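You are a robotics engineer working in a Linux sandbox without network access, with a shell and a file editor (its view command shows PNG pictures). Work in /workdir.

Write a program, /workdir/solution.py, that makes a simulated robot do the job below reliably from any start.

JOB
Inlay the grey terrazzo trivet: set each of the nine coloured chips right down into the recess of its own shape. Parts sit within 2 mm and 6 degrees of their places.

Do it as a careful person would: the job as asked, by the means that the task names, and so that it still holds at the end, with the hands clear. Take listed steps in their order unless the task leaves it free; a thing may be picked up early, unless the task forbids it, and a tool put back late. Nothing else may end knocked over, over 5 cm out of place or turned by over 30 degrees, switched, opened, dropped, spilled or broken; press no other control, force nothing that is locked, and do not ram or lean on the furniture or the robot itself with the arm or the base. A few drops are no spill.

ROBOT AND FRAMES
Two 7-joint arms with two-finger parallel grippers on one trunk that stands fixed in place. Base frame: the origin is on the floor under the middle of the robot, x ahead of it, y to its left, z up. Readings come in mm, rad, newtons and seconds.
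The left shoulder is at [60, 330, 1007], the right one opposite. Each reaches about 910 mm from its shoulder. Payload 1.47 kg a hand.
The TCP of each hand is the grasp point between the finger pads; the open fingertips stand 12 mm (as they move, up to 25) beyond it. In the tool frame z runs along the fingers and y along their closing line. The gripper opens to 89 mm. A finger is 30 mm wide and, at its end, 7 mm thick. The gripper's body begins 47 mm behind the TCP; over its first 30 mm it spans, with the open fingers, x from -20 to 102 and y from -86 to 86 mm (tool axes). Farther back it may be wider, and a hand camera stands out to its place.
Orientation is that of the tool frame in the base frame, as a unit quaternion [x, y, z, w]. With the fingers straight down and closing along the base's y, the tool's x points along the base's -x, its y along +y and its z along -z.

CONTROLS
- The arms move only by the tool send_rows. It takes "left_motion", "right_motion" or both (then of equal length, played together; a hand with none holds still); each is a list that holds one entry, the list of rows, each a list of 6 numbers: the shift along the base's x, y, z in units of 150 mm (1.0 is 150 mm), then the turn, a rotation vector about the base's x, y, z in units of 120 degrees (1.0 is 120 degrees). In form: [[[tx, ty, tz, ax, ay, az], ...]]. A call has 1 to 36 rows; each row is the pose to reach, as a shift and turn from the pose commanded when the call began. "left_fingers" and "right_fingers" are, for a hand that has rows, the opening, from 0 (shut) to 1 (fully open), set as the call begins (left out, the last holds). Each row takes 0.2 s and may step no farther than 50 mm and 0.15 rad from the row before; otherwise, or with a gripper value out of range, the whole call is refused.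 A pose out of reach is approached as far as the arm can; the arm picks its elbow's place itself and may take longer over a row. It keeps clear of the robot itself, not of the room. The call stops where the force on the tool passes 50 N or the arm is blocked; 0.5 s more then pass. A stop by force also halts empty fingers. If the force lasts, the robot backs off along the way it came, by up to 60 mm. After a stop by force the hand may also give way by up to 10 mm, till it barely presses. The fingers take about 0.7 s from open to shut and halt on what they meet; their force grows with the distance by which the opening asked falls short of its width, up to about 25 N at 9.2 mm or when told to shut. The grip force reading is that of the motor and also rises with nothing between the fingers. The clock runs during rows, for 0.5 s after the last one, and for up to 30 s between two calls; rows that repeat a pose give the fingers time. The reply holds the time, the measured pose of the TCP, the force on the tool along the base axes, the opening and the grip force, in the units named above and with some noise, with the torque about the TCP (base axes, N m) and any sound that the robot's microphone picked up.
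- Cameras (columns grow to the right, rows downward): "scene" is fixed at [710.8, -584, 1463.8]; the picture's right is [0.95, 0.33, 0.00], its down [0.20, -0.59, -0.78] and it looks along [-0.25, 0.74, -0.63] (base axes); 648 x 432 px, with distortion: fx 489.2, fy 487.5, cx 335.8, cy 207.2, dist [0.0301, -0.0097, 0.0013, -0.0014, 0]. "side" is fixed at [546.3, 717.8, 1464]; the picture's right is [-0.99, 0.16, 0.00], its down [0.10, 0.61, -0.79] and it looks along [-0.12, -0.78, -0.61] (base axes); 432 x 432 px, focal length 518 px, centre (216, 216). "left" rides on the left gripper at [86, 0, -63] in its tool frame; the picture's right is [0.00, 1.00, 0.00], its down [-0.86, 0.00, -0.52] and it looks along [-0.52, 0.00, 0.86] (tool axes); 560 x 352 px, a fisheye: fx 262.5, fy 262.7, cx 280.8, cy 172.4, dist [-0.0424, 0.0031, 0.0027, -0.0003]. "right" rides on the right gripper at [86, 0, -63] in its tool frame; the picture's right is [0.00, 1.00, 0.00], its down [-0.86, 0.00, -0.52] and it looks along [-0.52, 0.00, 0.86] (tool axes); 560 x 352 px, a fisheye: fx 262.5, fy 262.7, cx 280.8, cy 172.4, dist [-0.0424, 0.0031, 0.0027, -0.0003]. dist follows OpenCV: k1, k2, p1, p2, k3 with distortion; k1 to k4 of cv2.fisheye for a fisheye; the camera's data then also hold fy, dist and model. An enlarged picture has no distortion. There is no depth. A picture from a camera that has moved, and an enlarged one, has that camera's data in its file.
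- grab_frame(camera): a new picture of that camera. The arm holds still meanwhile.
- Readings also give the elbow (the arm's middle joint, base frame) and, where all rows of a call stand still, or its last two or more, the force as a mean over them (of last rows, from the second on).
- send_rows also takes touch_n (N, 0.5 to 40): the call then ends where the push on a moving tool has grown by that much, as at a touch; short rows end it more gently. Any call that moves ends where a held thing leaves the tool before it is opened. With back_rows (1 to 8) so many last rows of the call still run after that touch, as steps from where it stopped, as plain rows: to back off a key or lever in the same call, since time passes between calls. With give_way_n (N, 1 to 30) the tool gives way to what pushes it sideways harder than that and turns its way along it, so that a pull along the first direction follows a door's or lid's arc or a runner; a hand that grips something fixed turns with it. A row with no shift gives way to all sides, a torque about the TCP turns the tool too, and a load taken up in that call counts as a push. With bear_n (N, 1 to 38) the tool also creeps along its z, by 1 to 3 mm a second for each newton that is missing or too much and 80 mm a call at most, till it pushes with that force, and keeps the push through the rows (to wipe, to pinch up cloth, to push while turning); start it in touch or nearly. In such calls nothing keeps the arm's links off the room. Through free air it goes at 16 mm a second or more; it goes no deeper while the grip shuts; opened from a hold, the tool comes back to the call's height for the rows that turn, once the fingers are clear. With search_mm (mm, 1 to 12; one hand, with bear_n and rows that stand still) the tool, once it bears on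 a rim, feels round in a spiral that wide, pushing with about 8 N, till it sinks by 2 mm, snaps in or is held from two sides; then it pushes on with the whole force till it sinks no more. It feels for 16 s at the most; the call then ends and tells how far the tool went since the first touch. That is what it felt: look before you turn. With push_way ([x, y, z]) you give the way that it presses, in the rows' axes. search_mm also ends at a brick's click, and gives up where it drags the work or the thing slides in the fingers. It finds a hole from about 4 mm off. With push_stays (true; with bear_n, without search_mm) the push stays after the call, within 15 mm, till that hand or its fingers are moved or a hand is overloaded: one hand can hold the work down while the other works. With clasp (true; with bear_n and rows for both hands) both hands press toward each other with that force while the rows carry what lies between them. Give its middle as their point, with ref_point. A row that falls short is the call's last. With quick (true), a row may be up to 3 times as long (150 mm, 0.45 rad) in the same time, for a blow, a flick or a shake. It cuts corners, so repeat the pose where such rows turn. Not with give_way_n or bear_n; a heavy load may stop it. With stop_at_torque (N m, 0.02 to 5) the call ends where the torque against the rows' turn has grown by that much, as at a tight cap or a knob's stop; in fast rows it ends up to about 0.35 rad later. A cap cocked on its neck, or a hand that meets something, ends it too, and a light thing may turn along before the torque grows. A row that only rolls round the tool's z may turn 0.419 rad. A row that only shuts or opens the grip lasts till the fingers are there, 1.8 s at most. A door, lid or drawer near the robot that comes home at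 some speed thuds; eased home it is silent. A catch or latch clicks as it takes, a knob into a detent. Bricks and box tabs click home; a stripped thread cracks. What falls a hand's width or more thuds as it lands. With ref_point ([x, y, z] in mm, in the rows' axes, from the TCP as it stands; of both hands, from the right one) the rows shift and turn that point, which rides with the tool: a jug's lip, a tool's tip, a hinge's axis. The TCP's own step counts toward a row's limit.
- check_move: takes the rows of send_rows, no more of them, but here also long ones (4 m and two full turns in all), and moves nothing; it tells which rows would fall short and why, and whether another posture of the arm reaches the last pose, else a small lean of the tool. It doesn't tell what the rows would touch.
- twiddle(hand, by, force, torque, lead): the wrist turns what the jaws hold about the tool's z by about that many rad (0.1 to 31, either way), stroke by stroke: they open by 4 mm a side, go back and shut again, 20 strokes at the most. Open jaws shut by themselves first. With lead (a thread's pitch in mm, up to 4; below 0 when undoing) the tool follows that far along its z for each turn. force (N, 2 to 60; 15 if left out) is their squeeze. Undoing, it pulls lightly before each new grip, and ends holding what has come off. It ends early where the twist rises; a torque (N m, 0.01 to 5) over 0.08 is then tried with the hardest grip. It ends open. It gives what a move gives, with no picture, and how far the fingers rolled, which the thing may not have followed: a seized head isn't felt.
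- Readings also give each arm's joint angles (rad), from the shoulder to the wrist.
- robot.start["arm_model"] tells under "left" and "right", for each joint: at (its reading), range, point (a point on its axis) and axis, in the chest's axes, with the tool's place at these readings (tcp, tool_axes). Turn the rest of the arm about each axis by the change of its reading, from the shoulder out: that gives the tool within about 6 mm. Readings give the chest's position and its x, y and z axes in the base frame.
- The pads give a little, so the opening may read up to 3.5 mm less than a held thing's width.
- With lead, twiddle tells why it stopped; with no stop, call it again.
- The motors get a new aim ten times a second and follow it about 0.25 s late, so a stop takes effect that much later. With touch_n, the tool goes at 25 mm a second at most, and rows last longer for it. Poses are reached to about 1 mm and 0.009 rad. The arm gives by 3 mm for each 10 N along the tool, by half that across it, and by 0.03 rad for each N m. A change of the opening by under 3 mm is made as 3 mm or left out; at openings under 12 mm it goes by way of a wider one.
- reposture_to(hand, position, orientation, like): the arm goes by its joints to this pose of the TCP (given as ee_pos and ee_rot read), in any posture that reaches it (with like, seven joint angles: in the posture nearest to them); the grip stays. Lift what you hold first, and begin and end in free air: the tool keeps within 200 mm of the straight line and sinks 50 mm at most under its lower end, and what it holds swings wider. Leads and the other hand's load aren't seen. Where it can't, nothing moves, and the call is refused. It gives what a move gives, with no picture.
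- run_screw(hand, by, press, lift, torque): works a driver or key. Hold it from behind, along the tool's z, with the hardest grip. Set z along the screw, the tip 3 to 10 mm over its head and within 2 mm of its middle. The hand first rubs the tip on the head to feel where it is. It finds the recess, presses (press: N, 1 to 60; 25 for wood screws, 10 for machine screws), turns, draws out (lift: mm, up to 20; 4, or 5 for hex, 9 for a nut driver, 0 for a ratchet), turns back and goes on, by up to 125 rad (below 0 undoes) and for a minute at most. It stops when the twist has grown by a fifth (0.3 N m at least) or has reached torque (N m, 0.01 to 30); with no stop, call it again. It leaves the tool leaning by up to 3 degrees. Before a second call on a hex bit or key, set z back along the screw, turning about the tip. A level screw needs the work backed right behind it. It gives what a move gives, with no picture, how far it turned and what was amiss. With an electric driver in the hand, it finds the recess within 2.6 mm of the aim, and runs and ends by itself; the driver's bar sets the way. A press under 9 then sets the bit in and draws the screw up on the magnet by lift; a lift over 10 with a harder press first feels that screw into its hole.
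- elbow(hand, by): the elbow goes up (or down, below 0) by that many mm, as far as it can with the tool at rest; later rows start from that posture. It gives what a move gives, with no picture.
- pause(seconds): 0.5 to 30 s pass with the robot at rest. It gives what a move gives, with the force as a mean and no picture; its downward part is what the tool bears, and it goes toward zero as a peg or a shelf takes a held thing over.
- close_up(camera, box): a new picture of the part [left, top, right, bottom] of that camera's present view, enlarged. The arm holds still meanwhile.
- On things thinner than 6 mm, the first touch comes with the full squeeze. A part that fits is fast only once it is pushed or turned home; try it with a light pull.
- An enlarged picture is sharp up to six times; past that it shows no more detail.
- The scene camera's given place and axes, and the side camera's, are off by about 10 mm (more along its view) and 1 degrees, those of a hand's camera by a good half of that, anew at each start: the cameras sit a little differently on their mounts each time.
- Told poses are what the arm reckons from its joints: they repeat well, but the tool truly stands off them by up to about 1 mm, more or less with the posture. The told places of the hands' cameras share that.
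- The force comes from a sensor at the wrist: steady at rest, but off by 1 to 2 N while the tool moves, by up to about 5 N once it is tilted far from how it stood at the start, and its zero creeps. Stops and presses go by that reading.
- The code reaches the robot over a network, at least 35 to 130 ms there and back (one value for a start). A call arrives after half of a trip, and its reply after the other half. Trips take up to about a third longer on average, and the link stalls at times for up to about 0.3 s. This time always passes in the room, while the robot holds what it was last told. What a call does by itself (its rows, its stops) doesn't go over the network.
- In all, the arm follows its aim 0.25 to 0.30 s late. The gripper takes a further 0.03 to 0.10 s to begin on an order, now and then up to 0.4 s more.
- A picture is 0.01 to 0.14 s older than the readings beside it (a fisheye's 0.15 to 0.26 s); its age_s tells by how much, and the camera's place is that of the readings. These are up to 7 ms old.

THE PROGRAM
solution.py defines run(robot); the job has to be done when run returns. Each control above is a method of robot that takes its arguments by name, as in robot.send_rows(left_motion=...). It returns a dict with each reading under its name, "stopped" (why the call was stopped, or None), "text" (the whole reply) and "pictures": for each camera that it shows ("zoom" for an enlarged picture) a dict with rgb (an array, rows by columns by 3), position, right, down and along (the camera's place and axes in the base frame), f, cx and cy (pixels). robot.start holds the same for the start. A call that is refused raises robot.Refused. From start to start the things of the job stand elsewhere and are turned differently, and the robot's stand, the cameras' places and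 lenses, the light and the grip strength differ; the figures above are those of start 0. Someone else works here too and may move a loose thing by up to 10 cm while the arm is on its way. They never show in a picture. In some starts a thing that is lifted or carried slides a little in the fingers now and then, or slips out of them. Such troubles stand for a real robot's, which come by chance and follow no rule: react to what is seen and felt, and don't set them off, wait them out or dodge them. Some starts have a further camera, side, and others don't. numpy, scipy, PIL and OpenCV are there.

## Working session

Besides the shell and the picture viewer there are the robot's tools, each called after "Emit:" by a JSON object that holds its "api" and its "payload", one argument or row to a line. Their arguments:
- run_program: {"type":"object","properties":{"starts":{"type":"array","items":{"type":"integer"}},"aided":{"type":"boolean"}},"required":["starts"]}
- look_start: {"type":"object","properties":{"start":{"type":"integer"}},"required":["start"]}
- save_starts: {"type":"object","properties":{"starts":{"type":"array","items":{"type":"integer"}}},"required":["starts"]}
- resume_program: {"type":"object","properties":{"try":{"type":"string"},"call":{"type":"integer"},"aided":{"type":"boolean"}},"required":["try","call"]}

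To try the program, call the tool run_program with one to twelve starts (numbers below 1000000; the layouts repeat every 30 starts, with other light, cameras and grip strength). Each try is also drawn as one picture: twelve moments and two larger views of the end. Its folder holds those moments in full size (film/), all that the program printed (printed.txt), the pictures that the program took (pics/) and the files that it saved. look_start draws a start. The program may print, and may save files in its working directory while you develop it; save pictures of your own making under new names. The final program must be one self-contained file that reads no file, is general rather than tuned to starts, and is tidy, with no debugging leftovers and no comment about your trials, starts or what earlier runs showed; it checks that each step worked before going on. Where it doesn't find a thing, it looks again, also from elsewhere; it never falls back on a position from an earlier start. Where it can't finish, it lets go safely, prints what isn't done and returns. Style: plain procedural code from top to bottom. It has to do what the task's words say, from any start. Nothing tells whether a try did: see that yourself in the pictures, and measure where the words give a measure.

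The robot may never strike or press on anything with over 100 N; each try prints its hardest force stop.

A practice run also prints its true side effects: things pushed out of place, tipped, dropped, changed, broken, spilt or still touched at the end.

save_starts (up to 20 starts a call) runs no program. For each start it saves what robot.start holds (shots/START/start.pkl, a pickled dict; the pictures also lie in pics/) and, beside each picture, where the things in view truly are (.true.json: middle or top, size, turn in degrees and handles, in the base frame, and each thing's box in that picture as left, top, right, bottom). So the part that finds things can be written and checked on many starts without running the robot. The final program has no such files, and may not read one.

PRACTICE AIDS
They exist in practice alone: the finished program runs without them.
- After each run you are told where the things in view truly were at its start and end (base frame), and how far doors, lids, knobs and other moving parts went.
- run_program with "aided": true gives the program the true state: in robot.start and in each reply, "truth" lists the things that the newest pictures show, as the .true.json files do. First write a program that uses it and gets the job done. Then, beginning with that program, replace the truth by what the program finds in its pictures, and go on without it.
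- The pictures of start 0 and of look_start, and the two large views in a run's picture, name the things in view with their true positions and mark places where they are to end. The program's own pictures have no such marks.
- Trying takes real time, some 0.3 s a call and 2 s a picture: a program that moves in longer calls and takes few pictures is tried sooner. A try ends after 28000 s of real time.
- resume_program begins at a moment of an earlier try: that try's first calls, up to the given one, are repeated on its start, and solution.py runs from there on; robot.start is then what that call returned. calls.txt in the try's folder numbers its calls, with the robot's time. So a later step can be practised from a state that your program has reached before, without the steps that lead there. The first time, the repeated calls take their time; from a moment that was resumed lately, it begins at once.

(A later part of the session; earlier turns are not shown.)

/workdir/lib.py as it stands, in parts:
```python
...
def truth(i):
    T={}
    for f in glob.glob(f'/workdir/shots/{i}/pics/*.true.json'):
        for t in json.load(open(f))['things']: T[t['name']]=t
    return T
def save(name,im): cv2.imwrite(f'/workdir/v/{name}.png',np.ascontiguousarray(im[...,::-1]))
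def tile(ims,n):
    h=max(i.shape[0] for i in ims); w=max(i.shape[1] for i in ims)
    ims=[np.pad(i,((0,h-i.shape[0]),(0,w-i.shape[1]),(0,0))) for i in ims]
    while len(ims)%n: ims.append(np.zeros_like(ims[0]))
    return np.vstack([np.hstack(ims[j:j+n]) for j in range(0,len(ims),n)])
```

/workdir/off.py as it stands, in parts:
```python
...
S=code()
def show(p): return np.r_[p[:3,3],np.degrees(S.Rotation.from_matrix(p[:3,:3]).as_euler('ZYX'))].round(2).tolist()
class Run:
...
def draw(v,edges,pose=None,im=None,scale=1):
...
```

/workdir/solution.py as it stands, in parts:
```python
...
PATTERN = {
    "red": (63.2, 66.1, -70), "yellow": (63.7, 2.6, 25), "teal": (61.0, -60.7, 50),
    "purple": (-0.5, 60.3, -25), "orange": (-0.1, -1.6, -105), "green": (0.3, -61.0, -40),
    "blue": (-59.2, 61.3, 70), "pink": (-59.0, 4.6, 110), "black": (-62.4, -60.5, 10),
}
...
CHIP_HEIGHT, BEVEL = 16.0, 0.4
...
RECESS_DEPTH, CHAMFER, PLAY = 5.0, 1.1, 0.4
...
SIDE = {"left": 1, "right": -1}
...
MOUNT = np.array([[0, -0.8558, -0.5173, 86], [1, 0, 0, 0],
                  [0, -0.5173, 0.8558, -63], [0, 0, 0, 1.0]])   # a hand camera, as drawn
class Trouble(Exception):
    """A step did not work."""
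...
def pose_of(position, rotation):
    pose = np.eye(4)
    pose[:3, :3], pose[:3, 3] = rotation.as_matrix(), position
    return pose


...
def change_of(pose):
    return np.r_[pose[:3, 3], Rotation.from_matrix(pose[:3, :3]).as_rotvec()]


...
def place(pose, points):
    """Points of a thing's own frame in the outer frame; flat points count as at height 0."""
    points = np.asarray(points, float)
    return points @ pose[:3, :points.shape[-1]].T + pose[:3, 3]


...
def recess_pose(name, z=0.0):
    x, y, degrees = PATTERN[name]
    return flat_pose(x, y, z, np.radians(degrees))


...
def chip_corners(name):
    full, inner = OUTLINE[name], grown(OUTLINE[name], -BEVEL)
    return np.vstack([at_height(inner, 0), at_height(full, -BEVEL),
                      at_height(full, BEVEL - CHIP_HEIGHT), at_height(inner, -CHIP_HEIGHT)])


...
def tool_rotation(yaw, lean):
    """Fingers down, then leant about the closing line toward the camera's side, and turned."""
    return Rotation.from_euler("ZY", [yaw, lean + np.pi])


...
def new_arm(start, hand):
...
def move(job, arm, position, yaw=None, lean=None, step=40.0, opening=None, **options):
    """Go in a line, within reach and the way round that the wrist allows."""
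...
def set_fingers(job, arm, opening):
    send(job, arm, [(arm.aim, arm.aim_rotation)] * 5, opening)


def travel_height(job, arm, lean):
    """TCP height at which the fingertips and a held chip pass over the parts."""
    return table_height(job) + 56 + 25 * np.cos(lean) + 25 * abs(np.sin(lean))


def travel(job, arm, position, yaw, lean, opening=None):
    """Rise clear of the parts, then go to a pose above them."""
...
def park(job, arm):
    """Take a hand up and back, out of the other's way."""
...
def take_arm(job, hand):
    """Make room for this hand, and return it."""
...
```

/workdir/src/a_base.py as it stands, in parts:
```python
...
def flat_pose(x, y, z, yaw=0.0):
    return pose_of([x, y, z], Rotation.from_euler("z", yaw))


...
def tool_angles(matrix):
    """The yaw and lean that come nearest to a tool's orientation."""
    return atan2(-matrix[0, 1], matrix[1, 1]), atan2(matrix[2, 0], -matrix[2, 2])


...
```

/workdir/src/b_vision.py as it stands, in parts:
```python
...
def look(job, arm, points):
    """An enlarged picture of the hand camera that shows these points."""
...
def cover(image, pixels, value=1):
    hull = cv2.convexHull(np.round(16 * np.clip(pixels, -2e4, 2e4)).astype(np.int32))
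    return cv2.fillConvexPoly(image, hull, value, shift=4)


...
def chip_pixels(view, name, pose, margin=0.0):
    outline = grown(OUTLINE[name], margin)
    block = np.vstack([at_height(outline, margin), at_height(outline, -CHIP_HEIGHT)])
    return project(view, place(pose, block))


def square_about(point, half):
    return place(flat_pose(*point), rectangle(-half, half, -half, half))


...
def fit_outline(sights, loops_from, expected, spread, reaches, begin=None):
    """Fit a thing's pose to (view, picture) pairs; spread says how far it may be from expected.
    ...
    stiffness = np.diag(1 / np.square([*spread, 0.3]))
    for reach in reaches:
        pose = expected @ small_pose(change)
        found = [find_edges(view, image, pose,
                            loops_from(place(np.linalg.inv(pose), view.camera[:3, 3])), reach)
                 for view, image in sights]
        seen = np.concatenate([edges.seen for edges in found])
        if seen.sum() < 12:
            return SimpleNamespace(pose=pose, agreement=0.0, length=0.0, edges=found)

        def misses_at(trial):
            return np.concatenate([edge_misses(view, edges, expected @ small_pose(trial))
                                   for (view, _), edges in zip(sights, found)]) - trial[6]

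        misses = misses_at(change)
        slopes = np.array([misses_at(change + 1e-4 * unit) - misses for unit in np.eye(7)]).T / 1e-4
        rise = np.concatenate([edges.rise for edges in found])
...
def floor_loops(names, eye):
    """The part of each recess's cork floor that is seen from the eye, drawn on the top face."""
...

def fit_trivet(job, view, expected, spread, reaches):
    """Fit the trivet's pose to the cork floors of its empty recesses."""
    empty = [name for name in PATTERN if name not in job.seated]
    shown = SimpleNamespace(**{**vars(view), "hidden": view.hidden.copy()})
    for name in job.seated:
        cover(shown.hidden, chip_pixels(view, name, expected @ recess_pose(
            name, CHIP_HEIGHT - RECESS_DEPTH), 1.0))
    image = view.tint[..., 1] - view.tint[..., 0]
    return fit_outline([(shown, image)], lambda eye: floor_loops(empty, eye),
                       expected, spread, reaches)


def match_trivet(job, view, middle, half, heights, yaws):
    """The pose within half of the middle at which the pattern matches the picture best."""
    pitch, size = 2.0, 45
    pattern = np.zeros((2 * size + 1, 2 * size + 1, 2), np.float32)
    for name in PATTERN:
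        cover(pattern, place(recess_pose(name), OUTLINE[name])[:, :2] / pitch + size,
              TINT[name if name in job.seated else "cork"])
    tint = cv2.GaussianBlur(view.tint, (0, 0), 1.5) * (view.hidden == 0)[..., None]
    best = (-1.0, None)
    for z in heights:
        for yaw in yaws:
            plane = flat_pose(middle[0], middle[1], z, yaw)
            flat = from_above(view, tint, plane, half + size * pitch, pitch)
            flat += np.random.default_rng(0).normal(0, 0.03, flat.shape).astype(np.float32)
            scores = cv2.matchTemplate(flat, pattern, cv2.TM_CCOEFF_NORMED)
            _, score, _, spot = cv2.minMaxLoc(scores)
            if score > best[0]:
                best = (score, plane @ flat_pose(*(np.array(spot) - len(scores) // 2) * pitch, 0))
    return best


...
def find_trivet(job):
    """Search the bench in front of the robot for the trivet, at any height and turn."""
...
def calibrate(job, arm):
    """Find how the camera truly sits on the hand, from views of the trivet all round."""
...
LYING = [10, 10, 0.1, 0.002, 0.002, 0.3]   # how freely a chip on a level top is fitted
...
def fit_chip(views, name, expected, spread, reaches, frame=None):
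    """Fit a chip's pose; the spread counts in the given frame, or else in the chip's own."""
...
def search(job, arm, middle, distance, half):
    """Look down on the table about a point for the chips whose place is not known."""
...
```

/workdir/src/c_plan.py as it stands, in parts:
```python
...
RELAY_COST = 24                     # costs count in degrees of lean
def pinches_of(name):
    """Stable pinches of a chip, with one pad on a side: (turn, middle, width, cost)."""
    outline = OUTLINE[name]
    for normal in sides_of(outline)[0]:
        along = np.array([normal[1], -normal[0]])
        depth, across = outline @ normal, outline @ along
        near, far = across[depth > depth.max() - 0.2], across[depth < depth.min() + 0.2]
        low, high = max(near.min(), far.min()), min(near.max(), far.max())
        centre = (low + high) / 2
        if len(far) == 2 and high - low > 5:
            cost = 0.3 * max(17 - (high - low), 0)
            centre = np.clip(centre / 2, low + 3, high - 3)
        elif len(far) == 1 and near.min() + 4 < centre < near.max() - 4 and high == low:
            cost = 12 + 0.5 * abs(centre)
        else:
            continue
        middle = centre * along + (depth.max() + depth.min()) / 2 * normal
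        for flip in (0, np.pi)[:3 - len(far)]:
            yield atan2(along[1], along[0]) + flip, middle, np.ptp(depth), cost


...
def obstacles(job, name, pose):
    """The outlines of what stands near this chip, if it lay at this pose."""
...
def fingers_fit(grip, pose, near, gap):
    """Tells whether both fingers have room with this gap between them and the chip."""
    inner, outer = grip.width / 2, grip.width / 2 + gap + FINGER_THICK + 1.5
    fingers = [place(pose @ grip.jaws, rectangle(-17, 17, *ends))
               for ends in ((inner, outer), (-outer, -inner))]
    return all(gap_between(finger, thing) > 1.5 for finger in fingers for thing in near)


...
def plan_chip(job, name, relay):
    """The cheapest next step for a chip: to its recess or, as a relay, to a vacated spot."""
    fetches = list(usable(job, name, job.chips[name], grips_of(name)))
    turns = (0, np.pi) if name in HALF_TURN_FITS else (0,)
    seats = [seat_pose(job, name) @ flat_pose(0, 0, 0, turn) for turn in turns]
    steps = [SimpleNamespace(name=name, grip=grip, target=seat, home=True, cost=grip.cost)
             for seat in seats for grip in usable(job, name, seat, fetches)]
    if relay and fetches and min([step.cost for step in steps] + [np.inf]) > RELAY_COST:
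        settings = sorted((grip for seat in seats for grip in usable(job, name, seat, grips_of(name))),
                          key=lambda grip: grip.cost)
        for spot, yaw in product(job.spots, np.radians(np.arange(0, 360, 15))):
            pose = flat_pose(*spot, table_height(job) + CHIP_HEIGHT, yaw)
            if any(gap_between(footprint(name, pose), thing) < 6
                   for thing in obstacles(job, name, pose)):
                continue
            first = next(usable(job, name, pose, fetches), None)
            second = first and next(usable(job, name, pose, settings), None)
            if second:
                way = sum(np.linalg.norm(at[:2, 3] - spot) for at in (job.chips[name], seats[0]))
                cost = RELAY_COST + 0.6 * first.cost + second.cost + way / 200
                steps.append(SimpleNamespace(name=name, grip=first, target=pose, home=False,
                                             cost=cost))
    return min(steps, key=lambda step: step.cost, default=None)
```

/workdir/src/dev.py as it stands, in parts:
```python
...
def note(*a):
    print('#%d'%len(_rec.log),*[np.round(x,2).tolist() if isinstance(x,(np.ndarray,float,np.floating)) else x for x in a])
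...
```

```bash
cd /workdir; python3 - <<'EOF'
s=open('src/c_plan.py').read()
s=s.replace('''        low, high = max(near.min(), far.min()), min(near.max(), far.max())
        centre = (low + high) / 2
        if len(far) == 2 and high - low > 5:
            cost = 0.3 * max(17 - (high - low), 0)
            centre = np.clip(centre / 2, low + 3, high - 3)
        elif len(far) == 1 and near.min() + 4 < centre < near.max() - 4 and high == low:
            cost = 12 + 0.5 * abs(centre)
        else:
            continue
''','''        low, high = max(near.min(), far.min()), min(near.max(), far.max())
        centre = (low + high) / 2
        if len(far) == 2:
            centre, cost = np.clip(centre / 2, low + 3, high - 3), 0.3 * max(17 - high + low, 0)
        elif low - high < 6:
            squarely = near.min() + 4 < centre < near.max() - 4
            cost = (12 if squarely else 36 + low - high) + 0.5 * abs(centre)
        else:
            continue
''').replace('"""Stable pinches of a chip, with one pad on a side: (turn, middle, width, cost)."""','"""Pinches with one pad on a side, the other on a side or corner: turn, middle, width, cost."""')
open('src/c_plan.py','w').write(s)
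EOF
cat > t2.py <<'EOF'
from off import *
import time,sys
for n in S.OUTLINE: print(n,sorted((round(np.degrees(t))%180,round(float(w)),round(float(c))) for t,m,w,c in S.pinches_of(n))[::2])
rng=np.random.default_rng(0)
for k in range(140):
    st=k%20
    T=truth(st); t=T['grey terrazzo trivet']; t0=time.time()
    job=NS(trivet=S.flat_pose(*t['centre'][:2],864,np.radians(t['yaw']+90)),seated=set(),chips={})
    for n in S.OUTLINE:
        c=T[n+' chip']; job.chips[n]=S.flat_pose(*c['centre'][:2],866,np.radians(c['yaw'])+(k>=20)*rng.uniform(0,6.3))
    job.spots=[p[:2,3].copy() for p in job.chips.values()]
    out=[]
    while len(job.seated)<9:
        steps=[S.plan_chip(job,n,False) for n in job.chips if n not in job.seated]; steps=[s for s in steps if s and s.cost<=S.RELAY_COST]
        if not steps: steps=[s for s in [S.plan_chip(job,n,True) for n in job.chips if n not in job.seated] if s]
        if not steps: out.append('FAIL '+str([(n,show(job.chips[n])[:4]) for n in set(job.chips)-job.seated])); break
        s=min(steps,key=lambda s:s.cost); job.chips[s.name]=s.target
        if s.home: job.seated.add(s.name)
        lean=round(np.degrees(S.tool_angles(s.grip.tool)[1]))
        c=s.grip.cost-max(lean,-1.5*lean)
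        out.append(f"{'' if s.home else 'RELAY-'}{s.name[:3]}:{s.grip.hand[0]}{lean}{'V' if c>30 else 'v' if c>10 else ''}")
    o=' '.join(out)
    if 'FAIL' in o or 'V' in o or '36' in o: print(k,st,o,round(time.time()-t0,1))
EOF
python3 t2.py
```

```text
red [(0, 28, 0), (70, 43, 15), (117, 41, 13)]
yellow [(0, 34, 0), (72, 44, 42), (98, 38, 13), (137, 38, 12)]
teal [(0, 22, 0), (61, 32, 3)]
purple [(0, 38, 0), (54, 41, 40), (72, 39, 13), (109, 36, 15), (122, 37, 41)]
orange [(0, 32, 0), (90, 40, 0), (148, 37, 40)]
green [(0, 24, 0), (66, 47, 13), (67, 47, 42), (137, 37, 41)]
blue [(0, 30, 0), (68, 39, 15), (90, 42, 44)]
pink [(0, 36, 2), (57, 42, 14), (115, 36, 13)]
black [(0, 26, 0), (31, 32, 41), (73, 40, 39), (102, 47, 42)]
11 11 pur:r0 gre:r0 blu:r0 ora:r8 pin:l8 red:l15 RELAY-tea:l0 tea:r0 yel:l31 bla:r21V 1.1
17 17 blu:r0 bla:r0 pin:l0 pur:r15 gre:r15 ora:r26 red:l15v tea:r31 yel:r36 1.5
51 11 pur:r0 gre:r0 blu:r0 ora:r8 pin:l8 red:l21 tea:r21 RELAY-yel:l0 yel:r8 RELAY-bla:r36 bla:r0 0.7
91 11 pur:r0 gre:r0 blu:r0 ora:r8 pin:l8 red:l21 RELAY-tea:l0 tea:r0 yel:r26 RELAY-bla:r36 bla:r0 1.1
```

```bash
cd /workdir; sed -i 's/RELAY_COST + 0.6 \* first.cost/RELAY_COST + 0.4 * first.cost/' src/c_plan.py
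cat > src/d_work.py <<'EOF'


# ---------------------------------------------------------------- handling a chip

FOOT = np.array([0, 0, -CHIP_HEIGHT])   # the middle of a chip's underside


def tool_pose(arm):
    return pose_of(arm.position, arm.rotation)


def tool_for(pose, held):
    """TCP position, yaw and lean that put a chip, held like this, at the pose."""
    yaw, lean = tool_angles(pose @ np.linalg.inv(held))
    return place(pose, FOOT) - tool_rotation(yaw, lean).apply(place(held, FOOT)), yaw, lean


def lower(job, arm, pose, held, height, step, touch):
    """Bring the chip's place in the hand to a height over the pose, less the arm's present miss."""
    position, yaw, lean = tool_for(pose, held)
    miss = (place(tool_pose(arm) @ held, FOOT)
            - place(pose_of(arm.aim, arm.aim_rotation) @ held, FOOT))
    ended = move(job, arm, position + [0, 0, height] - miss, yaw, lean, step, touch_n=touch)
    note('  lower', height, ended, show(np.linalg.inv(pose) @ tool_pose(arm) @ held), arm.force)
    return ended


def pick(job, arm, name, grip):
    """Look at the chip from just above, grip it, and measure how it lies in the fingers."""
    pose, held = job.chips[name], np.linalg.inv(grip.tool)
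    gap = 6 if fingers_fit(grip, pose, obstacles(job, name, pose), 6) else 3.5
    travel(job, arm, *tool_for(pose, held), opening=grip.width + 2 * gap)
    view = look(job, arm, square_about(place(pose, FOOT / 2), 45))
    fit = fit_chip([view], name, pose, LYING, (4, 2, 1.2, 1.2))
    note(' hover', show(np.linalg.inv(pose) @ fit.pose), fit.agreement, fit.length)
    if fit.agreement < 0.75:
        del job.chips[name]
        raise Trouble(f"the {name} chip is not where it was")
    job.chips[name] = pose = fit.pose
    if not (lower(job, arm, pose, held, 14, 5, 5) and lower(job, arm, pose, held, 0, 2.5, 4)):
        raise Trouble(f"the fingers met something beside the {name} chip")
    set_fingers(job, arm, 0)
    view = look(job, arm, square_about(place(pose, FOOT / 2), 45))
    fit = fit_chip([view], name, pose, [3, 3, 0.1, 0.002, 0.002, 0.05], (4, 2, 1.2, 1.2))
    note(' grip', arm.opening - grip.width, show(np.linalg.inv(pose) @ fit.pose), fit.agreement, fit.length, fit.swell)
    if fit.agreement < 0.7 or not -4.5 < arm.opening - grip.width < 1.5:
        raise Trouble(f"the {name} chip is not in the fingers")
    arm.held = np.linalg.inv(view.tool) @ fit.pose


def set_in(job, arm, step):
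    name, seat = step.name, step.target
    position, yaw, lean = tool_for(seat, arm.held)
    travel(job, arm, position + 38 * np.array([cos(yaw), sin(yaw), 0]), yaw, lean)
    recess = job.trivet @ recess_pose(name)
    view = look(job, arm, np.vstack([square_about(recess[:3, 3], 40),
                                     place(tool_pose(arm) @ arm.held, 1.2 * chip_corners(name))]))
    jaws = view.tool @ flat_pose(0, 0, 20)
    fit = fit_chip([view], name, view.tool @ arm.held, [3, 0.1, 3, 0.002, 0.1, 0.002], (4, 2, 1.2, 1.2), jaws)
    note(' held', arm.opening - step.grip.width, show(np.linalg.inv(view.tool @ arm.held) @ fit.pose), fit.agreement, fit.length, fit.swell)
    cover(view.hidden, chip_pixels(view, name, fit.pose, 1.0))
    fit = fit_trivet(job, view, recess, [3, 3, 0.1, 0.001, 0.001, 0.01], (3, 2, 1.2, 1.2))
    note(' recess', show(np.linalg.inv(recess) @ fit.pose), fit.agreement, fit.length, fit.swell)
    seat = fit.pose @ np.linalg.inv(recess) @ seat
    travel(job, arm, *tool_for(seat, arm.held))
    lower(job, arm, seat, arm.held, 12, 5, 5)
    lower(job, arm, seat, arm.held, 7, 2, 4)
    lower(job, arm, seat, arm.held, -1.5, 1, 4)
    set_fingers(job, arm, step.grip.width + 7)
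    arm.held = None
    move(job, arm, [*arm.aim[:2], travel_height(job, arm, arm.lean)], step=15)
    view = look(job, arm, square_about(place(seat, FOOT / 2), 45))
    fit = fit_chip([view], name, seat, LYING, (4, 2, 1.2, 1.2))
    note(' seated', show(np.linalg.inv(seat) @ fit.pose), fit.agreement, fit.length)
    job.chips[name] = seat
    job.seated.add(name)


def set_down(job, arm, step):
    travel(job, arm, *tool_for(step.target, arm.held))
    lower(job, arm, step.target, arm.held, 5, 5, 5)
    lower(job, arm, step.target, arm.held, -2, 1, 3)
    job.chips[step.name] = step.target
    set_fingers(job, arm, step.grip.width + 7)
    arm.held = None


def next_step(job, hand):
    loose = [name for name in job.chips if name not in job.seated]
    for relay in (False, True):
        steps = [step for step in (plan_chip(job, name, relay) for name in loose)
                 if step and (relay or step.cost <= RELAY_COST)]
        if steps:
            return min(steps, key=lambda step: step.cost + RELAY_COST * (step.grip.hand != hand))


def run(robot):
    job = SimpleNamespace(robot=robot, trivet=None, seated=set(), chips={}, spots=[],
                          arms={hand: new_arm(robot.start, hand) for hand in SIDE})
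    find_trivet(job)
    for hand in ("right", "left"):
        arm = take_arm(job, hand)
        ok = calibrate(job, arm)
        note('cal', ok, change_of(np.linalg.inv(MOUNT) @ arm.mount), show(job.trivet))
        search(job, arm, place(job.trivet, [20, 215 * SIDE[hand]]), 330, 150)
    job.spots = [pose[:2, 3].copy() for pose in job.chips.values()]
    for _ in range(16):
        step = next_step(job, hand)
        if step is None:
            break
        hand = step.grip.hand
        arm = take_arm(job, hand)
        step = plan_chip(job, step.name, True) if not step.home else plan_chip(job, step.name, False)
        note(step.name, hand, step.home, step.cost, np.degrees(tool_angles(step.grip.tool)))
        try:
            pick(job, arm, step.name, step.grip)
            (set_in if step.home else set_down)(job, arm, step)
        except Trouble as trouble:
            print(trouble)
            set_fingers(job, arm, step.grip.width + 7)
            last = job.chips.pop(step.name, None)
            search(job, arm, arm.aim, 300, 150)
    for arm in job.arms.values():
        park(job, arm)
EOF
python3 - <<'EOF'
s=open('src/b_vision.py').read()
a=s.index('def fit_trivet'); b=s.index('def match_trivet')
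s=s[:a]+'''def fit_trivet(job, view, expected, spread, reaches, name=None):
    """Fit the trivet's pose to the cork floors of its empty recesses, hinged on the named one."""
    frame = recess_pose(name) if name else np.eye(4)
    back = np.linalg.inv(frame)
    empty = [name for name in PATTERN if name not in job.seated]

    def loops_from(eye):
        return [place(back, loop) for loop in floor_loops(empty, place(frame, eye))]

    shown = SimpleNamespace(**{**vars(view), "hidden": view.hidden.copy()})
    for other in job.seated:
        seat = expected @ recess_pose(other, CHIP_HEIGHT - RECESS_DEPTH)
        cover(shown.hidden, chip_pixels(view, other, seat, 1.0))
    image = view.tint[..., 1] - view.tint[..., 0]
    fit = fit_outline([(shown, image)], loops_from, expected @ frame, spread, reaches)
    fit.pose = fit.pose @ back
    return fit


'''+s[b:]
s=s.replace("return SimpleNamespace(pose=pose, agreement=0.0, length=0.0, edges=found)","return SimpleNamespace(pose=pose, agreement=0.0, length=0.0, edges=found, swell=0.0)")
open('src/b_vision.py','w').write(s)
s=open('src/d_work.py').read()
s=s.replace("fit = fit_trivet(job, view, recess, [3, 3, 0.1, 0.001, 0.001, 0.01], (3, 2, 1.2, 1.2))","fit = fit_trivet(job, view, job.trivet, [3, 3, 0.1, 0.001, 0.001, 0.01], (3, 2, 1.2, 1.2), name)")
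s=s.replace("show(np.linalg.inv(recess) @ fit.pose)","show(np.linalg.inv(recess) @ fit.pose @ recess_pose(name))")
s=s.replace("seat = fit.pose @ np.linalg.inv(recess) @ seat","seat = fit.pose @ np.linalg.inv(job.trivet) @ seat")
open('src/d_work.py','w').write(s)
EOF
cat > build.sh <<'EOF'
#!/bin/bash
cd /workdir; cat src/[a-e]_*.py src/dev.py > solution.py; python3 -m py_compile solution.py
EOF
chmod +x build.sh; ./build.sh
```

```text
(no output)
```

Emit:
{"api": "run_program", "payload": {
  "starts": [0]
}}

```text
start 0: the program ran to its end; ended at 337 s after 207 calls; force stops 0; side effects: none; picture: runs/008_start0/film.png
truly, at the start (base frame, mm): grey terrazzo trivet middle [610.0, 50.0, 857.0], turned -90.0 degrees; red chip middle [559.0, -105.0, 858.0], turned -86.0 degrees; yellow chip middle [595.0, 231.0, 858.0], turned 61.0 degrees; teal chip middle [619.0, 294.0, 858.0], turned -20.0 degrees; purple chip middle [669.0, -181.0, 858.0], turned 106.0 degrees; orange chip middle [708.0, -101.0, 858.0], turned -103.0 degrees; green chip middle [519.0, 277.0, 858.0], turned 171.0 degrees; blue chip middle [530.0, -186.0, 858.0], turned -140.0 degrees; pink chip middle [684.0, 237.0, 858.0], turned 102.0 degrees; black chip middle [616.0, -114.0, 858.0], turned 109.0 degrees
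truly, at the end (base frame, mm): grey terrazzo trivet middle [610.0, 50.0, 857.0], turned -90.0 degrees; red chip middle [560.0, -105.0, 858.0], turned -80.0 degrees; yellow chip middle [674.0, 52.0, 866.0], turned 24.0 degrees; teal chip middle [619.0, 294.0, 858.0], turned -20.0 degrees; purple chip middle [669.0, -181.0, 858.0], turned 106.0 degrees; orange chip middle [708.0, -101.0, 858.0], turned -103.0 degrees; green chip middle [519.0, 277.0, 858.0], turned 171.0 degrees; blue chip middle [530.0, -186.0, 858.0], turned -140.0 degrees; pink chip middle [684.0, 237.0, 858.0], turned 102.0 degrees; black chip middle [616.0, -114.0, 858.0], turned 109.0 degrees
truly, parts that move: spray bottle trigger turns from 0 (shut) to 20 (open) degrees: -0 at the start, -0 to -0 on the way, -0 at the end
0.38, -0.0, 0.36, -0.0, -0.0] 0.83 134.0
#148   lower 14 True [-0.65, 0.33, 13.55, 0.16, 0.24, 0.11] [-0.2, -0.2, 0.1]
#149   lower 0 True [-0.35, 0.28, 0.15, 0.16, 0.24, 0.11] [-0.1, -0.1, 0.0]
#151  grip 0.0 [-0.85, 0.6, 0.01, 0.39, 0.01, 0.01] 0.64 42.0 0.31
the red chip is not in the fingers
#156 search red [559.15, -104.98, 866.48, -80.08, -0.0, 0.0] 1.0
#156 red left True 0.0 [-180.0, -0.0]
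#158  hover [-1.04, 1.04, -0.0, 0.12, -0.0, -0.01] 0.84 140.0
#159   lower 14 True [-0.68, 0.29, 13.26, -0.22, -0.23, -0.1] [-0.1, 0.1, 0.2]
#160   lower 0 True [0.38, 0.0, 0.36, -0.22, -0.23, -0.1] [0.0, 0.2, 0.1]
#162  grip 0.0 [-0.3, 0.33, 0.01, 0.05, 0.01, 0.0] 0.62 42.0 0.31
the red chip is not in the fingers
#166 search red [559.45, -105.34, 866.48, -80.09, -0.0, -0.0] 0.92
#166 red left True 0.0 [-180.0, -0.0]
#168  hover [-1.11, 1.17, -0.0, 0.24, -0.0, -0.0] 0.84 140.0
#169   lower 14 True [0.03, -0.34, 14.26, -0.01, -0.16, -0.01] [-0.2, 0.2, 0.2]
#170   lower 0 True [-0.55, -0.14, 0.46, -0.01, -0.16, -0.01] [0.1, 0.1, 0.2]
#172  grip 0.0 [-0.92, 0.25, 0.01, -0.04, 0.01, 0.01] 0.62 42.0 0.35
the red chip is not in the fingers
#176 search red [559.39, -105.47, 866.48, -80.23, -0.0, -0.0] 0.92
#176 red left True 0.0 [-180.0, -0.0]
#178  hover [-1.39, 0.94, -0.0, 0.38, -0.0, -0.0] 0.81 132.0
#179   lower 14 True [0.16, -0.42, 14.45, -0.18, 0.08, 0.09] [0.1, 0.3, 0.2]
#180   lower 0 True [-0.2, -0.15, -0.45, -0.18, 0.08, 0.09] [0.1, 0.0, 0.2]
#182  grip 0.0 [-1.08, 0.18, 0.01, 0.24, 0.01, 0.0] 0.61 40.0 0.35
the red chip is not in the fingers
#186 search red [559.32, -105.64, 866.48, -79.97, -0.0, -0.0] 0.92
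#186 red left True 0.0 [-180.0, -0.0]
#188  hover [-1.47, 0.86, -0.0, 0.2, -0.0, -0.0] 0.82 136.0
#189   lower 14 True [0.08, -0.18, 13.75, 0.07, 0.06, 0.25] [0.1, -0.2, 0.2]
#190   lower 0 True [-0.22, 0.38, 0.65, 0.07, 0.06, 0.25] [0.1, -0.2, 0.0]
#192  grip 0.0 [-0.75, 0.29, 0.01, 0.71, 0.01, 0.01] 0.63 44.0 0.3
the red chip is not in the fingers
#196 search red [558.86, -105.47, 866.48, -79.37, -0.0, -0.0] 0.91
#196 red left True 0.0 [-180.0, -0.0]
#198  hover [-1.28, 1.07, -0.0, 0.15, -0.0, -0.0] 0.83 138.0
#199   lower 14 True [-0.36, -0.16, 14.15, -0.08, 0.02, -0.16] [0.2, -0.2, 0.3]
#200   lower 0 True [0.38, 0.0, -0.15, -0.08, 0.02, -0.16] [0.0, -0.2, 0.3]
#202  grip 0.0 [-0.79, 0.33, 0.01, 0.1, 0.01, 0.01] 0.6 42.0 0.32
the red chip is not in the fingers
#206 search red [558.94, -105.61, 866.48, -79.29, -0.0, -0.0] 0.92
calls 207 cpu 15 wall 369
```

```bash
cd /workdir; head -50 runs/008_start0/printed.txt; cat > t3.py <<'EOF'
from off import *
import sys
R=Run(8)
ims=[]
for L in [L for L in R.looks if L['by'] in ('pick','set_in')][:6]:
    v=R.view(L); im=v.rgb.copy(); im[cv2.morphologyEx(v.hidden,cv2.MORPH_GRADIENT,np.ones((2,2)))>0]=(0,255,255)
    n=min(L['chips'],key=lambda n:np.linalg.norm(L['chips'][n][:2,3]-L['points'].mean(0)[:2]))
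    if L['by']=='pick':
        f=S.fit_chip([v],n,L['chips'][n],S.LYING,(4,2,1.2,1.2)); im=draw(v,f.edges,im=im)
    ims.append(im)
save('t',tile(ims,3))
EOF
python3 t3.py
```

```text
#18 cal True [-5.03, 6.43, -1.92, 0.02, 0.0, -0.01] [609.45, 50.23, 864.31, 0.3, 0.0, 0.0]
#20 search red [558.71, -105.24, 866.31, -86.03, -0.01, -0.02] 1.0
#20 search purple [669.07, -181.31, 866.31, 105.77, -0.01, -0.02] 1.0
#20 search blue [529.43, -186.67, 866.31, -140.15, 0.0, -0.02] 1.0
#20 search black [615.09, -115.11, 866.31, 109.01, 0.0, -0.0] 0.91
#21 search orange [706.96, -100.92, 866.32, -102.2, -0.0, 0.01] 0.95
#35 cal True [2.12, 1.12, 4.43, 0.01, 0.0, -0.01] [609.78, 50.26, 864.48, 0.49, 0.0, 0.0]
#37 search teal [618.83, 293.73, 866.48, 160.21, -0.01, 0.0] 1.0
#37 search yellow [594.97, 230.19, 866.48, 62.01, 0.0, 0.03] 0.99
#38 search green [518.73, 275.62, 866.47, 171.36, -0.0, 0.01] 1.0
#39 search pink [683.87, 236.9, 866.48, 102.74, 0.01, 0.02] 0.92
#39 red left True 0.0 [-180.0, -0.0]
#41  hover [-1.47, 0.9, -0.0, 0.54, -0.0, -0.01] 0.88 146.0
#42   lower 14 True [-0.41, 0.03, 13.96, -0.05, 0.01, 0.19] [-0.1, 0.0, 0.1]
#43   lower 0 True [-0.02, 0.01, -0.14, -0.05, 0.01, 0.19] [0.0, -0.2, -0.1]
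#45  grip 0.0 [-0.6, 0.27, 0.01, 0.32, 0.01, 0.01] 0.62 42.0 0.28
the red chip is not in the fingers
#49 search red [559.58, -105.18, 866.48, -85.03, 0.0, 0.0] 0.99
#49 yellow left True 0.0 [-0.0, -0.0]
#51  hover [1.47, 0.75, -0.0, 0.06, 0.02, 0.01] 1.0 166.0
#52   lower 14 True [0.22, -0.01, 14.02, -0.06, 0.12, 0.18] [-0.1, -0.2, -0.1]
#53   lower 0 True [-0.13, -0.21, -0.28, -0.06, 0.12, 0.18] [0.0, -0.2, -0.1]
#55  grip -0.1 [0.63, 0.23, -0.01, 1.04, 0.01, 0.01] 1.0 72.0 -0.3
#58  held -0.1 [1.5, -0.01, -1.18, 0.02, 0.46, 0.0] 1.0 70.0 -0.1
#58  recess [0.37, -1.15, -0.02, -0.0, -0.0, 0.0] 0.93 392.0 0.05
#60   lower 12 True [0.12, -0.71, 11.71, 0.3, -0.05, 0.26] [0.1, -0.2, -0.1]
#61   lower 7 True [0.19, 0.08, 6.81, -0.18, -0.02, 0.15] [-0.2, -0.1, -0.2]
#62   lower -1.5 False [0.21, 0.21, 2.2, -0.18, 0.06, 0.29] [-0.5, -0.1, -0.4]
#65  seated [-0.43, 0.32, -0.01, -1.93, 0.01, 0.0] 0.56 94.0
#65 red left True 0.0 [-180.0, -0.0]
#67  hover [-1.28, -0.02, -0.0, 0.1, -0.0, -0.01] 0.86 142.0
#68   lower 14 True [0.39, 0.12, 14.06, 0.04, 0.08, 0.09] [-0.3, 0.0, 0.1]
#69   lower 0 True [-0.39, 0.5, -0.14, 0.04, 0.08, 0.09] [0.0, 0.0, -0.1]
#71  grip 0.0 [-1.02, 0.86, 0.01, 0.27, 0.01, 0.01] 0.62 42.0 0.33
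the red chip is not in the fingers
#75 search red [559.95, -104.93, 866.48, -84.13, -0.0, 0.0] 0.99
#75 red left True 0.0 [-180.0, -0.0]
#77  hover [-1.54, -0.12, -0.0, -0.13, -0.0, -0.01] 0.86 142.0
#78   lower 14 True [0.05, 0.48, 14.26, 0.26, -0.09, 0.25] [0.0, 0.1, 0.1]
#79   lower 0 True [0.18, -0.23, -0.14, 0.26, -0.09, 0.25] [0.0, -0.3, 0.0]
#81  grip 0.0 [-0.25, 0.2, 0.01, 0.39, 0.01, 0.0] 0.64 42.0 0.32
the red chip is not in the fingers
#85 search red [559.57, -105.2, 866.48, -83.57, -0.0, 0.0] 0.97
#85 red left True 0.0 [-180.0, -0.0]
#87  hover [-1.1, -0.14, -0.0, 0.02, -0.0, -0.01] 0.85 138.0
#88   lower 14 True [-0.14, -0.53, 14.46, -0.13, -0.15, -0.16] [-0.2, -0.1, 0.1]
#89   lower 0 True [0.2, 0.74, -0.54, -0.13, -0.15, -0.16] [-0.2, -0.3, -0.1]
#91  grip 0.0 [-1.07, 1.06, 0.01, 0.36, 0.01, 0.01] 0.61 40.0 0.32
the red chip is not in the fingers
#95 search red [559.88, -104.93, 866.48, -82.96, -0.0, 0.0] 0.97
```

View /workdir/v/t.png

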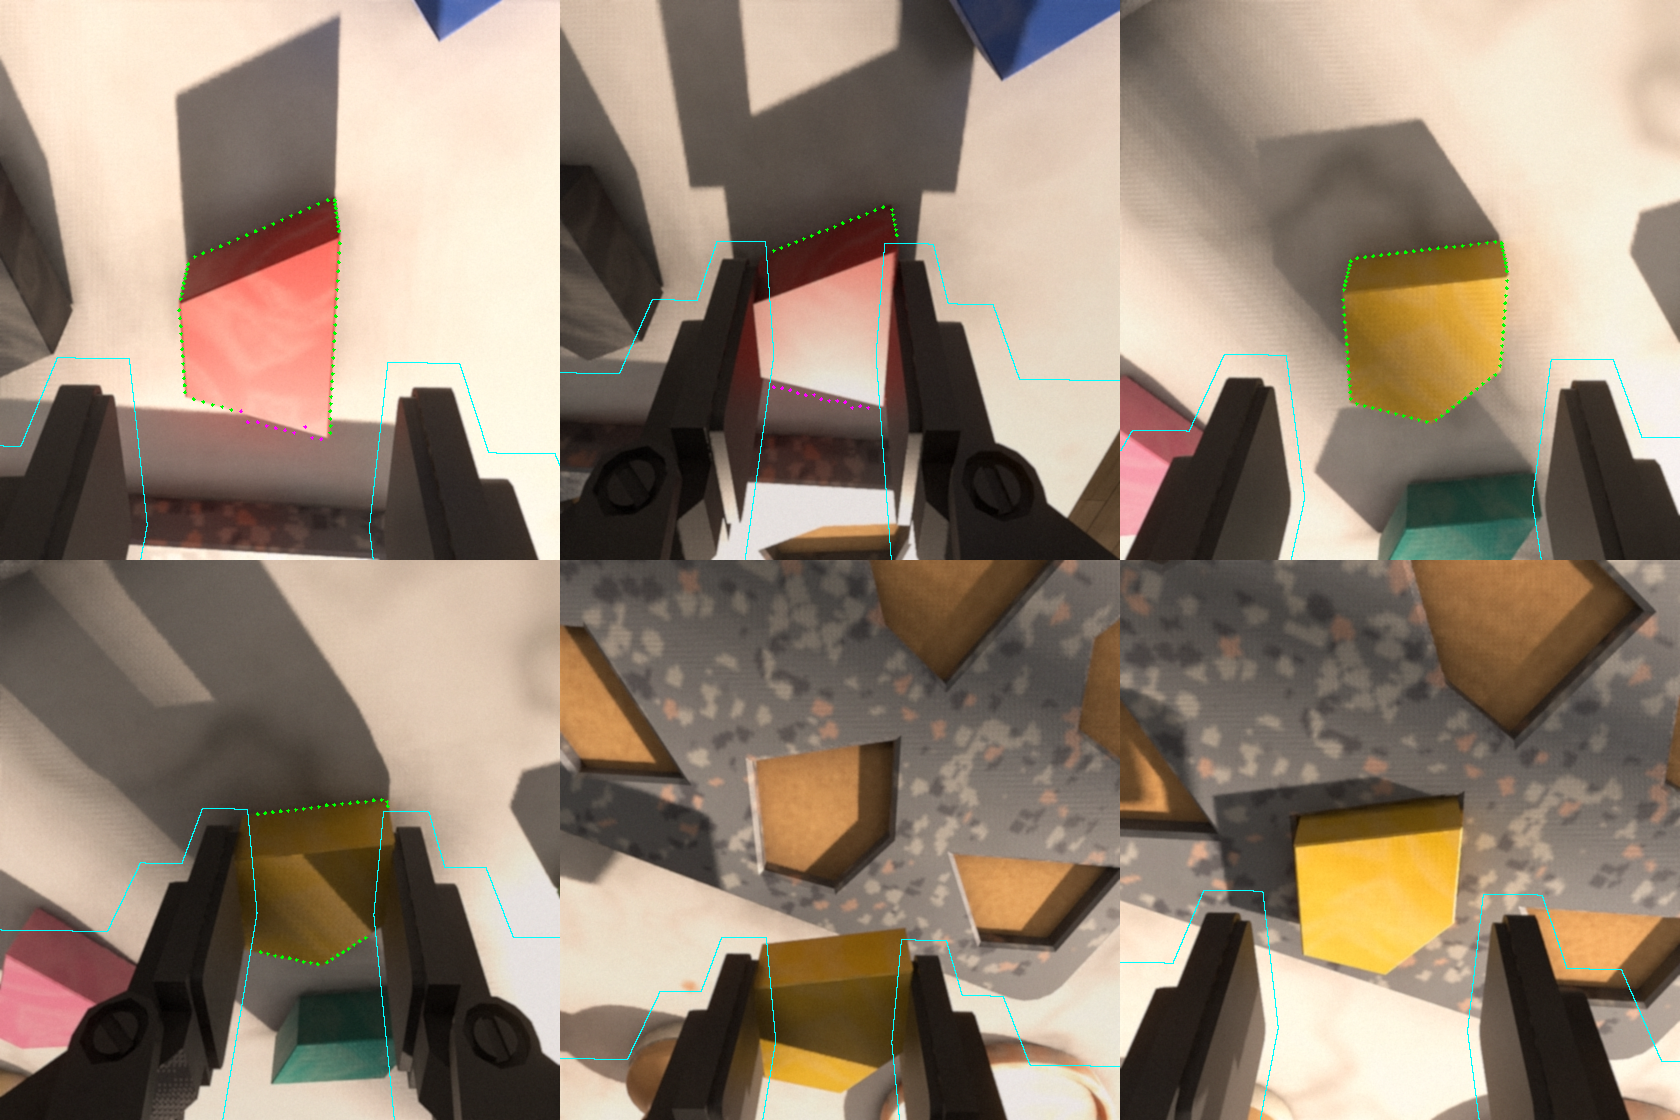

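```bash
cd /workdir; python3 - <<'EOF'
from off import *
R=Run(8)
for i in (53,54,59,60,61,62,63):
    n,k,r=R.log[i-1]; print(i,n,{a:(np.round(b[0][-1],4).tolist(),len(b[0])) if 'motion' in a else b for a,b in k.items()}); print('   ',r['stopped'],'|',r['text'].replace('\n',' / ')[:1500])
EOF
```

```text
53 send_rows {'touch_n': 4, 'left_motion': ([-0.0006, -0.0012, -0.0935, 0.0, -0.0004, 0.0001], 8)}
    None | clock: 101.3 / left_ee_pos: [593.9, 229.2, 880.8] / left_ee_rot: [-0.515, 0.857, 0.001, -0.002] / left_force: [0.0, -0.2, -0.1] / left_mean force: [0.09, -0.03, -0.04] / left_wrist_torque: [0.02, 0.01, 0.0] / left_grip_width: 46.5 / left_gripper_force: 0.1 / left_joint angles: [0.82, 0.429, -0.717, 1.854, 0.337, 0.986, -2.101] / left_elbow: [193.1, 238.1, 1257.1] / right_ee_pos: [399.9, -459.5, 1096.8] / right_ee_rot: [0.997, 0.081, 0.001, -0.001] / right_force: [-0.1, 0.1, -0.2] / right_mean force: [-0.12, 0.08, -0.06] / right_wrist_torque: [-0.03, -0.05, 0.0] / right_grip_width: 88.8 / right_gripper_force: 0.0 / right_joint angles: [0.716, -0.607, -0.766, 2.026, -0.407, 1.58, -0.12] / right_elbow: [-19.0, -446.9, 1269.0] / left joints allow a turn about the tool's z of: [1.047, -5.585] / chest position: [0.1, -0.0, 1006.9] / chest axes: [[1.0, 0.0, 0.0], [0.0, 1.0, 0.0], [0.0, 0.0, 1.0]]
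54 send_rows {'left_motion': ([0.0, 0.0, 0.0, 0.0, 0.0, 0.0], 5), 'left_fingers': 0.0}
    None | clock: 103.3 / left_ee_pos: [593.7, 229.7, 881.1] / left_ee_rot: [-0.515, 0.857, -0.001, 0.002] / left_force: [0.0, 0.2, 0.1] / left_mean force: [0.0, -0.01, 0.09] / left_wrist_torque: [-0.02, 0.01, 0.0] / left_grip_width: 33.9 / left_gripper_force: 25.0 / left_joint angles: [0.826, 0.421, -0.721, 1.866, 0.33, 0.972, -2.098] / left_elbow: [191.0, 239.0, 1257.9] / right_ee_pos: [399.9, -459.5, 1096.8] / right_ee_rot: [0.997, 0.081, 0.001, -0.001] / right_force: [-0.1, 0.1, -0.2] / right_mean force: [-0.1, 0.04, -0.04] / right_wrist_torque: [-0.03, -0.04, 0.0] / right_grip_width: 88.8 / right_gripper_force: 0.1 / right_joint angles: [0.716, -0.607, -0.766, 2.026, -0.407, 1.58, -0.12] / right_elbow: [-19.0, -446.9, 1269.0] / left joints allow a turn about the tool's z of: [1.047, -5.585] / chest position: [0.1, -0.0, 1006.9] / chest axes: [[1.0, 0.0, 0.0], [0.0, 1.0, 0.0], [0.0, 0.0, 1.0]]
59 send_rows {'left_motion': ([-0.2081, -0.1177, -0.0002, -0.0003, -0.0, -0.0005], 4)}
    None | clock: 109.0 / left_ee_pos: [671.0, 51.1, 919.9] / left_ee_rot: [-0.214, 0.977, 0.0, 0.002] / left_force: [-0.1, -0.1, -0.3] / left_mean force: [-0.21, 0.14, -0.54] / left_wrist_torque: [0.0, -0.01, 0.0] / left_grip_width: 33.9 / left_gripper_force: 24.7 / left_joint angles: [0.7, 0.84, -0.503, 1.028, 0.372, 1.354, -2.447] / left_elbow: [266.1, 189.1, 1169.1] / right_ee_pos: [399.8, -459.5, 1096.8] / right_ee_rot: [0.997, 0.081, 0.001, -0.001] / right_force: [-0.2, 0.2, 0.0] / right_mean force: [-0.08, 0.02, -0.02] / right_wrist_torque: [-0.03, -0.04, 0.0] / right_grip_width: 88.8 / right_gripper_force: 0.1 / right_joint angles: [0.714, -0.607, -0.766, 2.026, -0.407, 1.58, -0.12] / right_elbow: [-19.0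, -446.9, 1269.0] / left joints allow a turn about the tool's z of: [0.698, -5.76] / chest position: [0.1, -0.0, 1006.9] / chest axes: [[1.0, 0.0, 0.0], [0.0, 1.0, 0.0], [0.0, 0.0, 1.0]]
60 send_rows {'touch_n': 5, 'left_motion': ([0.0033, -0.0001, -0.1187, 0.0001, 0.0001, -0.0005], 6)}
    None | clock: 110.8 / left_ee_pos: [671.9, 50.5, 901.8] / left_ee_rot: [-0.214, 0.977, 0.001, 0.002] / left_force: [0.1, -0.2, -0.1] / left_mean force: [0.04, -0.07, -0.26] / left_wrist_torque: [0.03, 0.02, 0.0] / left_grip_width: 33.9 / left_gripper_force: 24.9 / left_joint angles: [0.703, 0.848, -0.494, 1.061, 0.374, 1.311, -2.45] / left_elbow: [266.9, 187.2, 1166.0] / right_ee_pos: [399.9, -459.5, 1096.8] / right_ee_rot: [0.997, 0.081, 0.001, -0.001] / right_force: [-0.3, 0.2, 0.0] / right_mean force: [-0.12, 0.02, -0.02] / right_wrist_torque: [-0.03, -0.05, 0.01] / right_grip_width: 88.8 / right_gripper_force: 0.1 / right_joint angles: [0.716, -0.607, -0.766, 2.026, -0.407, 1.58, -0.12] / right_elbow: [-19.0, -446.9, 1269.0] / left joints allow a turn about the tool's z of: [0.698, -5.76] / chest position: [0.1, -0.0, 1006.9] / chest axes: [[1.0, 0.0, 0.0], [0.0, 1.0, 0.0], [0.0, 0.0, 1.0]]
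61 send_rows {'touch_n': 4, 'left_motion': ([-0.0026, 0.0035, -0.0314, -0.0001, 0.0, -0.0005], 5)}
    None | clock: 112.4 / left_ee_pos: [671.6, 51.3, 896.9] / left_ee_rot: [-0.21, 0.978, 0.0, 0.002] / left_force: [-0.2, -0.1, -0.2] / left_mean force: [-0.05, -0.14, -0.32] / left_wrist_torque: [0.02, -0.02, -0.01] / left_grip_width: 33.9 / left_gripper_force: 25.1 / left_joint angles: [0.703, 0.846, -0.49, 1.079, 0.372, 1.295, -2.461] / left_elbow: [266.9, 187.2, 1166.0] / right_ee_pos: [399.9, -459.5, 1096.8] / right_ee_rot: [0.997, 0.081, 0.001, -0.001] / right_force: [-0.1, 0.2, -0.1] / right_mean force: [-0.1, 0.02, -0.03] / right_wrist_torque: [-0.03, -0.02, 0.0] / right_grip_width: 88.8 / right_gripper_force: 0.0 / right_joint angles: [0.716, -0.607, -0.766, 2.026, -0.407, 1.58, -0.12] / right_elbow: [-19.0, -446.9, 1269.0] / left joints allow a turn about the tool's z of: [0.698, -5.76] / chest position: [0.1, -0.0, 1006.9] / chest axes: [[1.0, 0.0, 0.0], [0.0, 1.0, 0.0], [0.0, 0.0, 1.0]]
62 send_rows {'touch_n': 4, 'left_motion': ([-0.0008, -0.0014, -0.0554, 0.0001, 0.0001, 0.0003], 11)}
    stopped in row 9 (left hand): the force on the tool changed by as much as was asked; the commanded pose now lies on the row's line, as far along as the tool got | clock: 114.8 / left_ee_pos: [671.6, 51.4, 892.3] / left_ee_rot: [-0.21, 0.978, 0.001, 0.001] / left_force: [-0.5, -0.1, -0.4] / left_wrist_torque: [0.03, -0.01, 0.0] / left_grip_width: 33.9 / left_gripper_force: 24.8 / left_joint angles: [0.703, 0.85, -0.487, 1.084, 0.372, 1.286, -2.461] / left_elbow: [267.0, 187.0, 1164.9] / right_ee_pos: [399.9, -459.5, 1096.8] / right_ee_rot: [0.997, 0.081, 0.001, -0.001] / right_force: [-0.1, -0.1, 0.0] / right_wrist_torque: [0.0, -0.03, 0.01] / right_grip_width: 88.8 / right_gripper_force: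 0.0 / right_joint angles: [0.716, -0.607, -0.766, 2.026, -0.407, 1.58, -0.12] / right_elbow: [-19.0, -446.9, 1269.0] / left joints allow a turn about the tool's z of: [0.698, -5.76] / chest position: [0.1, -0.0, 1006.9] / chest axes: [[1.0, 0.0, 0.0], [0.0, 1.0, 0.0], [0.0, 0.0, 1.0]] / stopped in row 9 (left hand): the force on the tool changed by as much as was asked; the commanded pose now lies on the row's line, as far along as the tool got
63 send_rows {'left_motion': ([0.0, 0.0, 0.0, 0.0, 0.0, 0.0], 5), 'left_fingers': 0.4617117117117117}
    None | clock: 116.6 / left_ee_pos: [671.6, 51.3, 892.4] / left_ee_rot: [-0.21, 0.978, 0.001, 0.001] / left_force: [-0.1, -0.1, 0.0] / left_mean force: [-0.17, -0.12, -0.11] / left_wrist_torque: [0.01, -0.02, 0.0] / left_grip_width: 40.9 / left_gripper_force: 0.0 / left_joint angles: [0.703, 0.85, -0.487, 1.084, 0.372, 1.286, -2.461] / left_elbow: [267.0, 187.0, 1164.9] / right_ee_pos: [399.9, -459.5, 1096.8] / right_ee_rot: [0.997, 0.081, 0.001, -0.001] / right_force: [-0.2, 0.1, 0.1] / right_mean force: [-0.12, 0.02, -0.03] / right_wrist_torque: [-0.01, -0.04, 0.0] / right_grip_width: 88.8 / right_gripper_force: 0.0 / right_joint angles: [0.716, -0.607, -0.766, 2.026, -0.407, 1.58, -0.12] / right_elbow: [-19.0, -446.9, 1269.0] / left joints allow a turn about the tool's z of: [0.698, -5.76] / chest position: [0.1, -0.0, 1006.9] / chest axes: [[1.0, 0.0, 0.0], [0.0, 1.0, 0.0], [0.0, 0.0, 1.0]]
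```

```bash
cd /workdir; cat > solution.py <<'EOF'
def run(robot):
    for i in range(12):
        r=robot.send_rows(left_motion=[[[0,0,-1/150,0,0,0]]*3])
        print(r['left_ee_pos'],r['left_force'],r['left_wrist_torque'],r['left_grip_width'],r['stopped'])
        if r['left_force'][2]>12: break
    robot.close_up(camera='left',box=[200,170,360,330])
EOF
```

```text
(no output)
```

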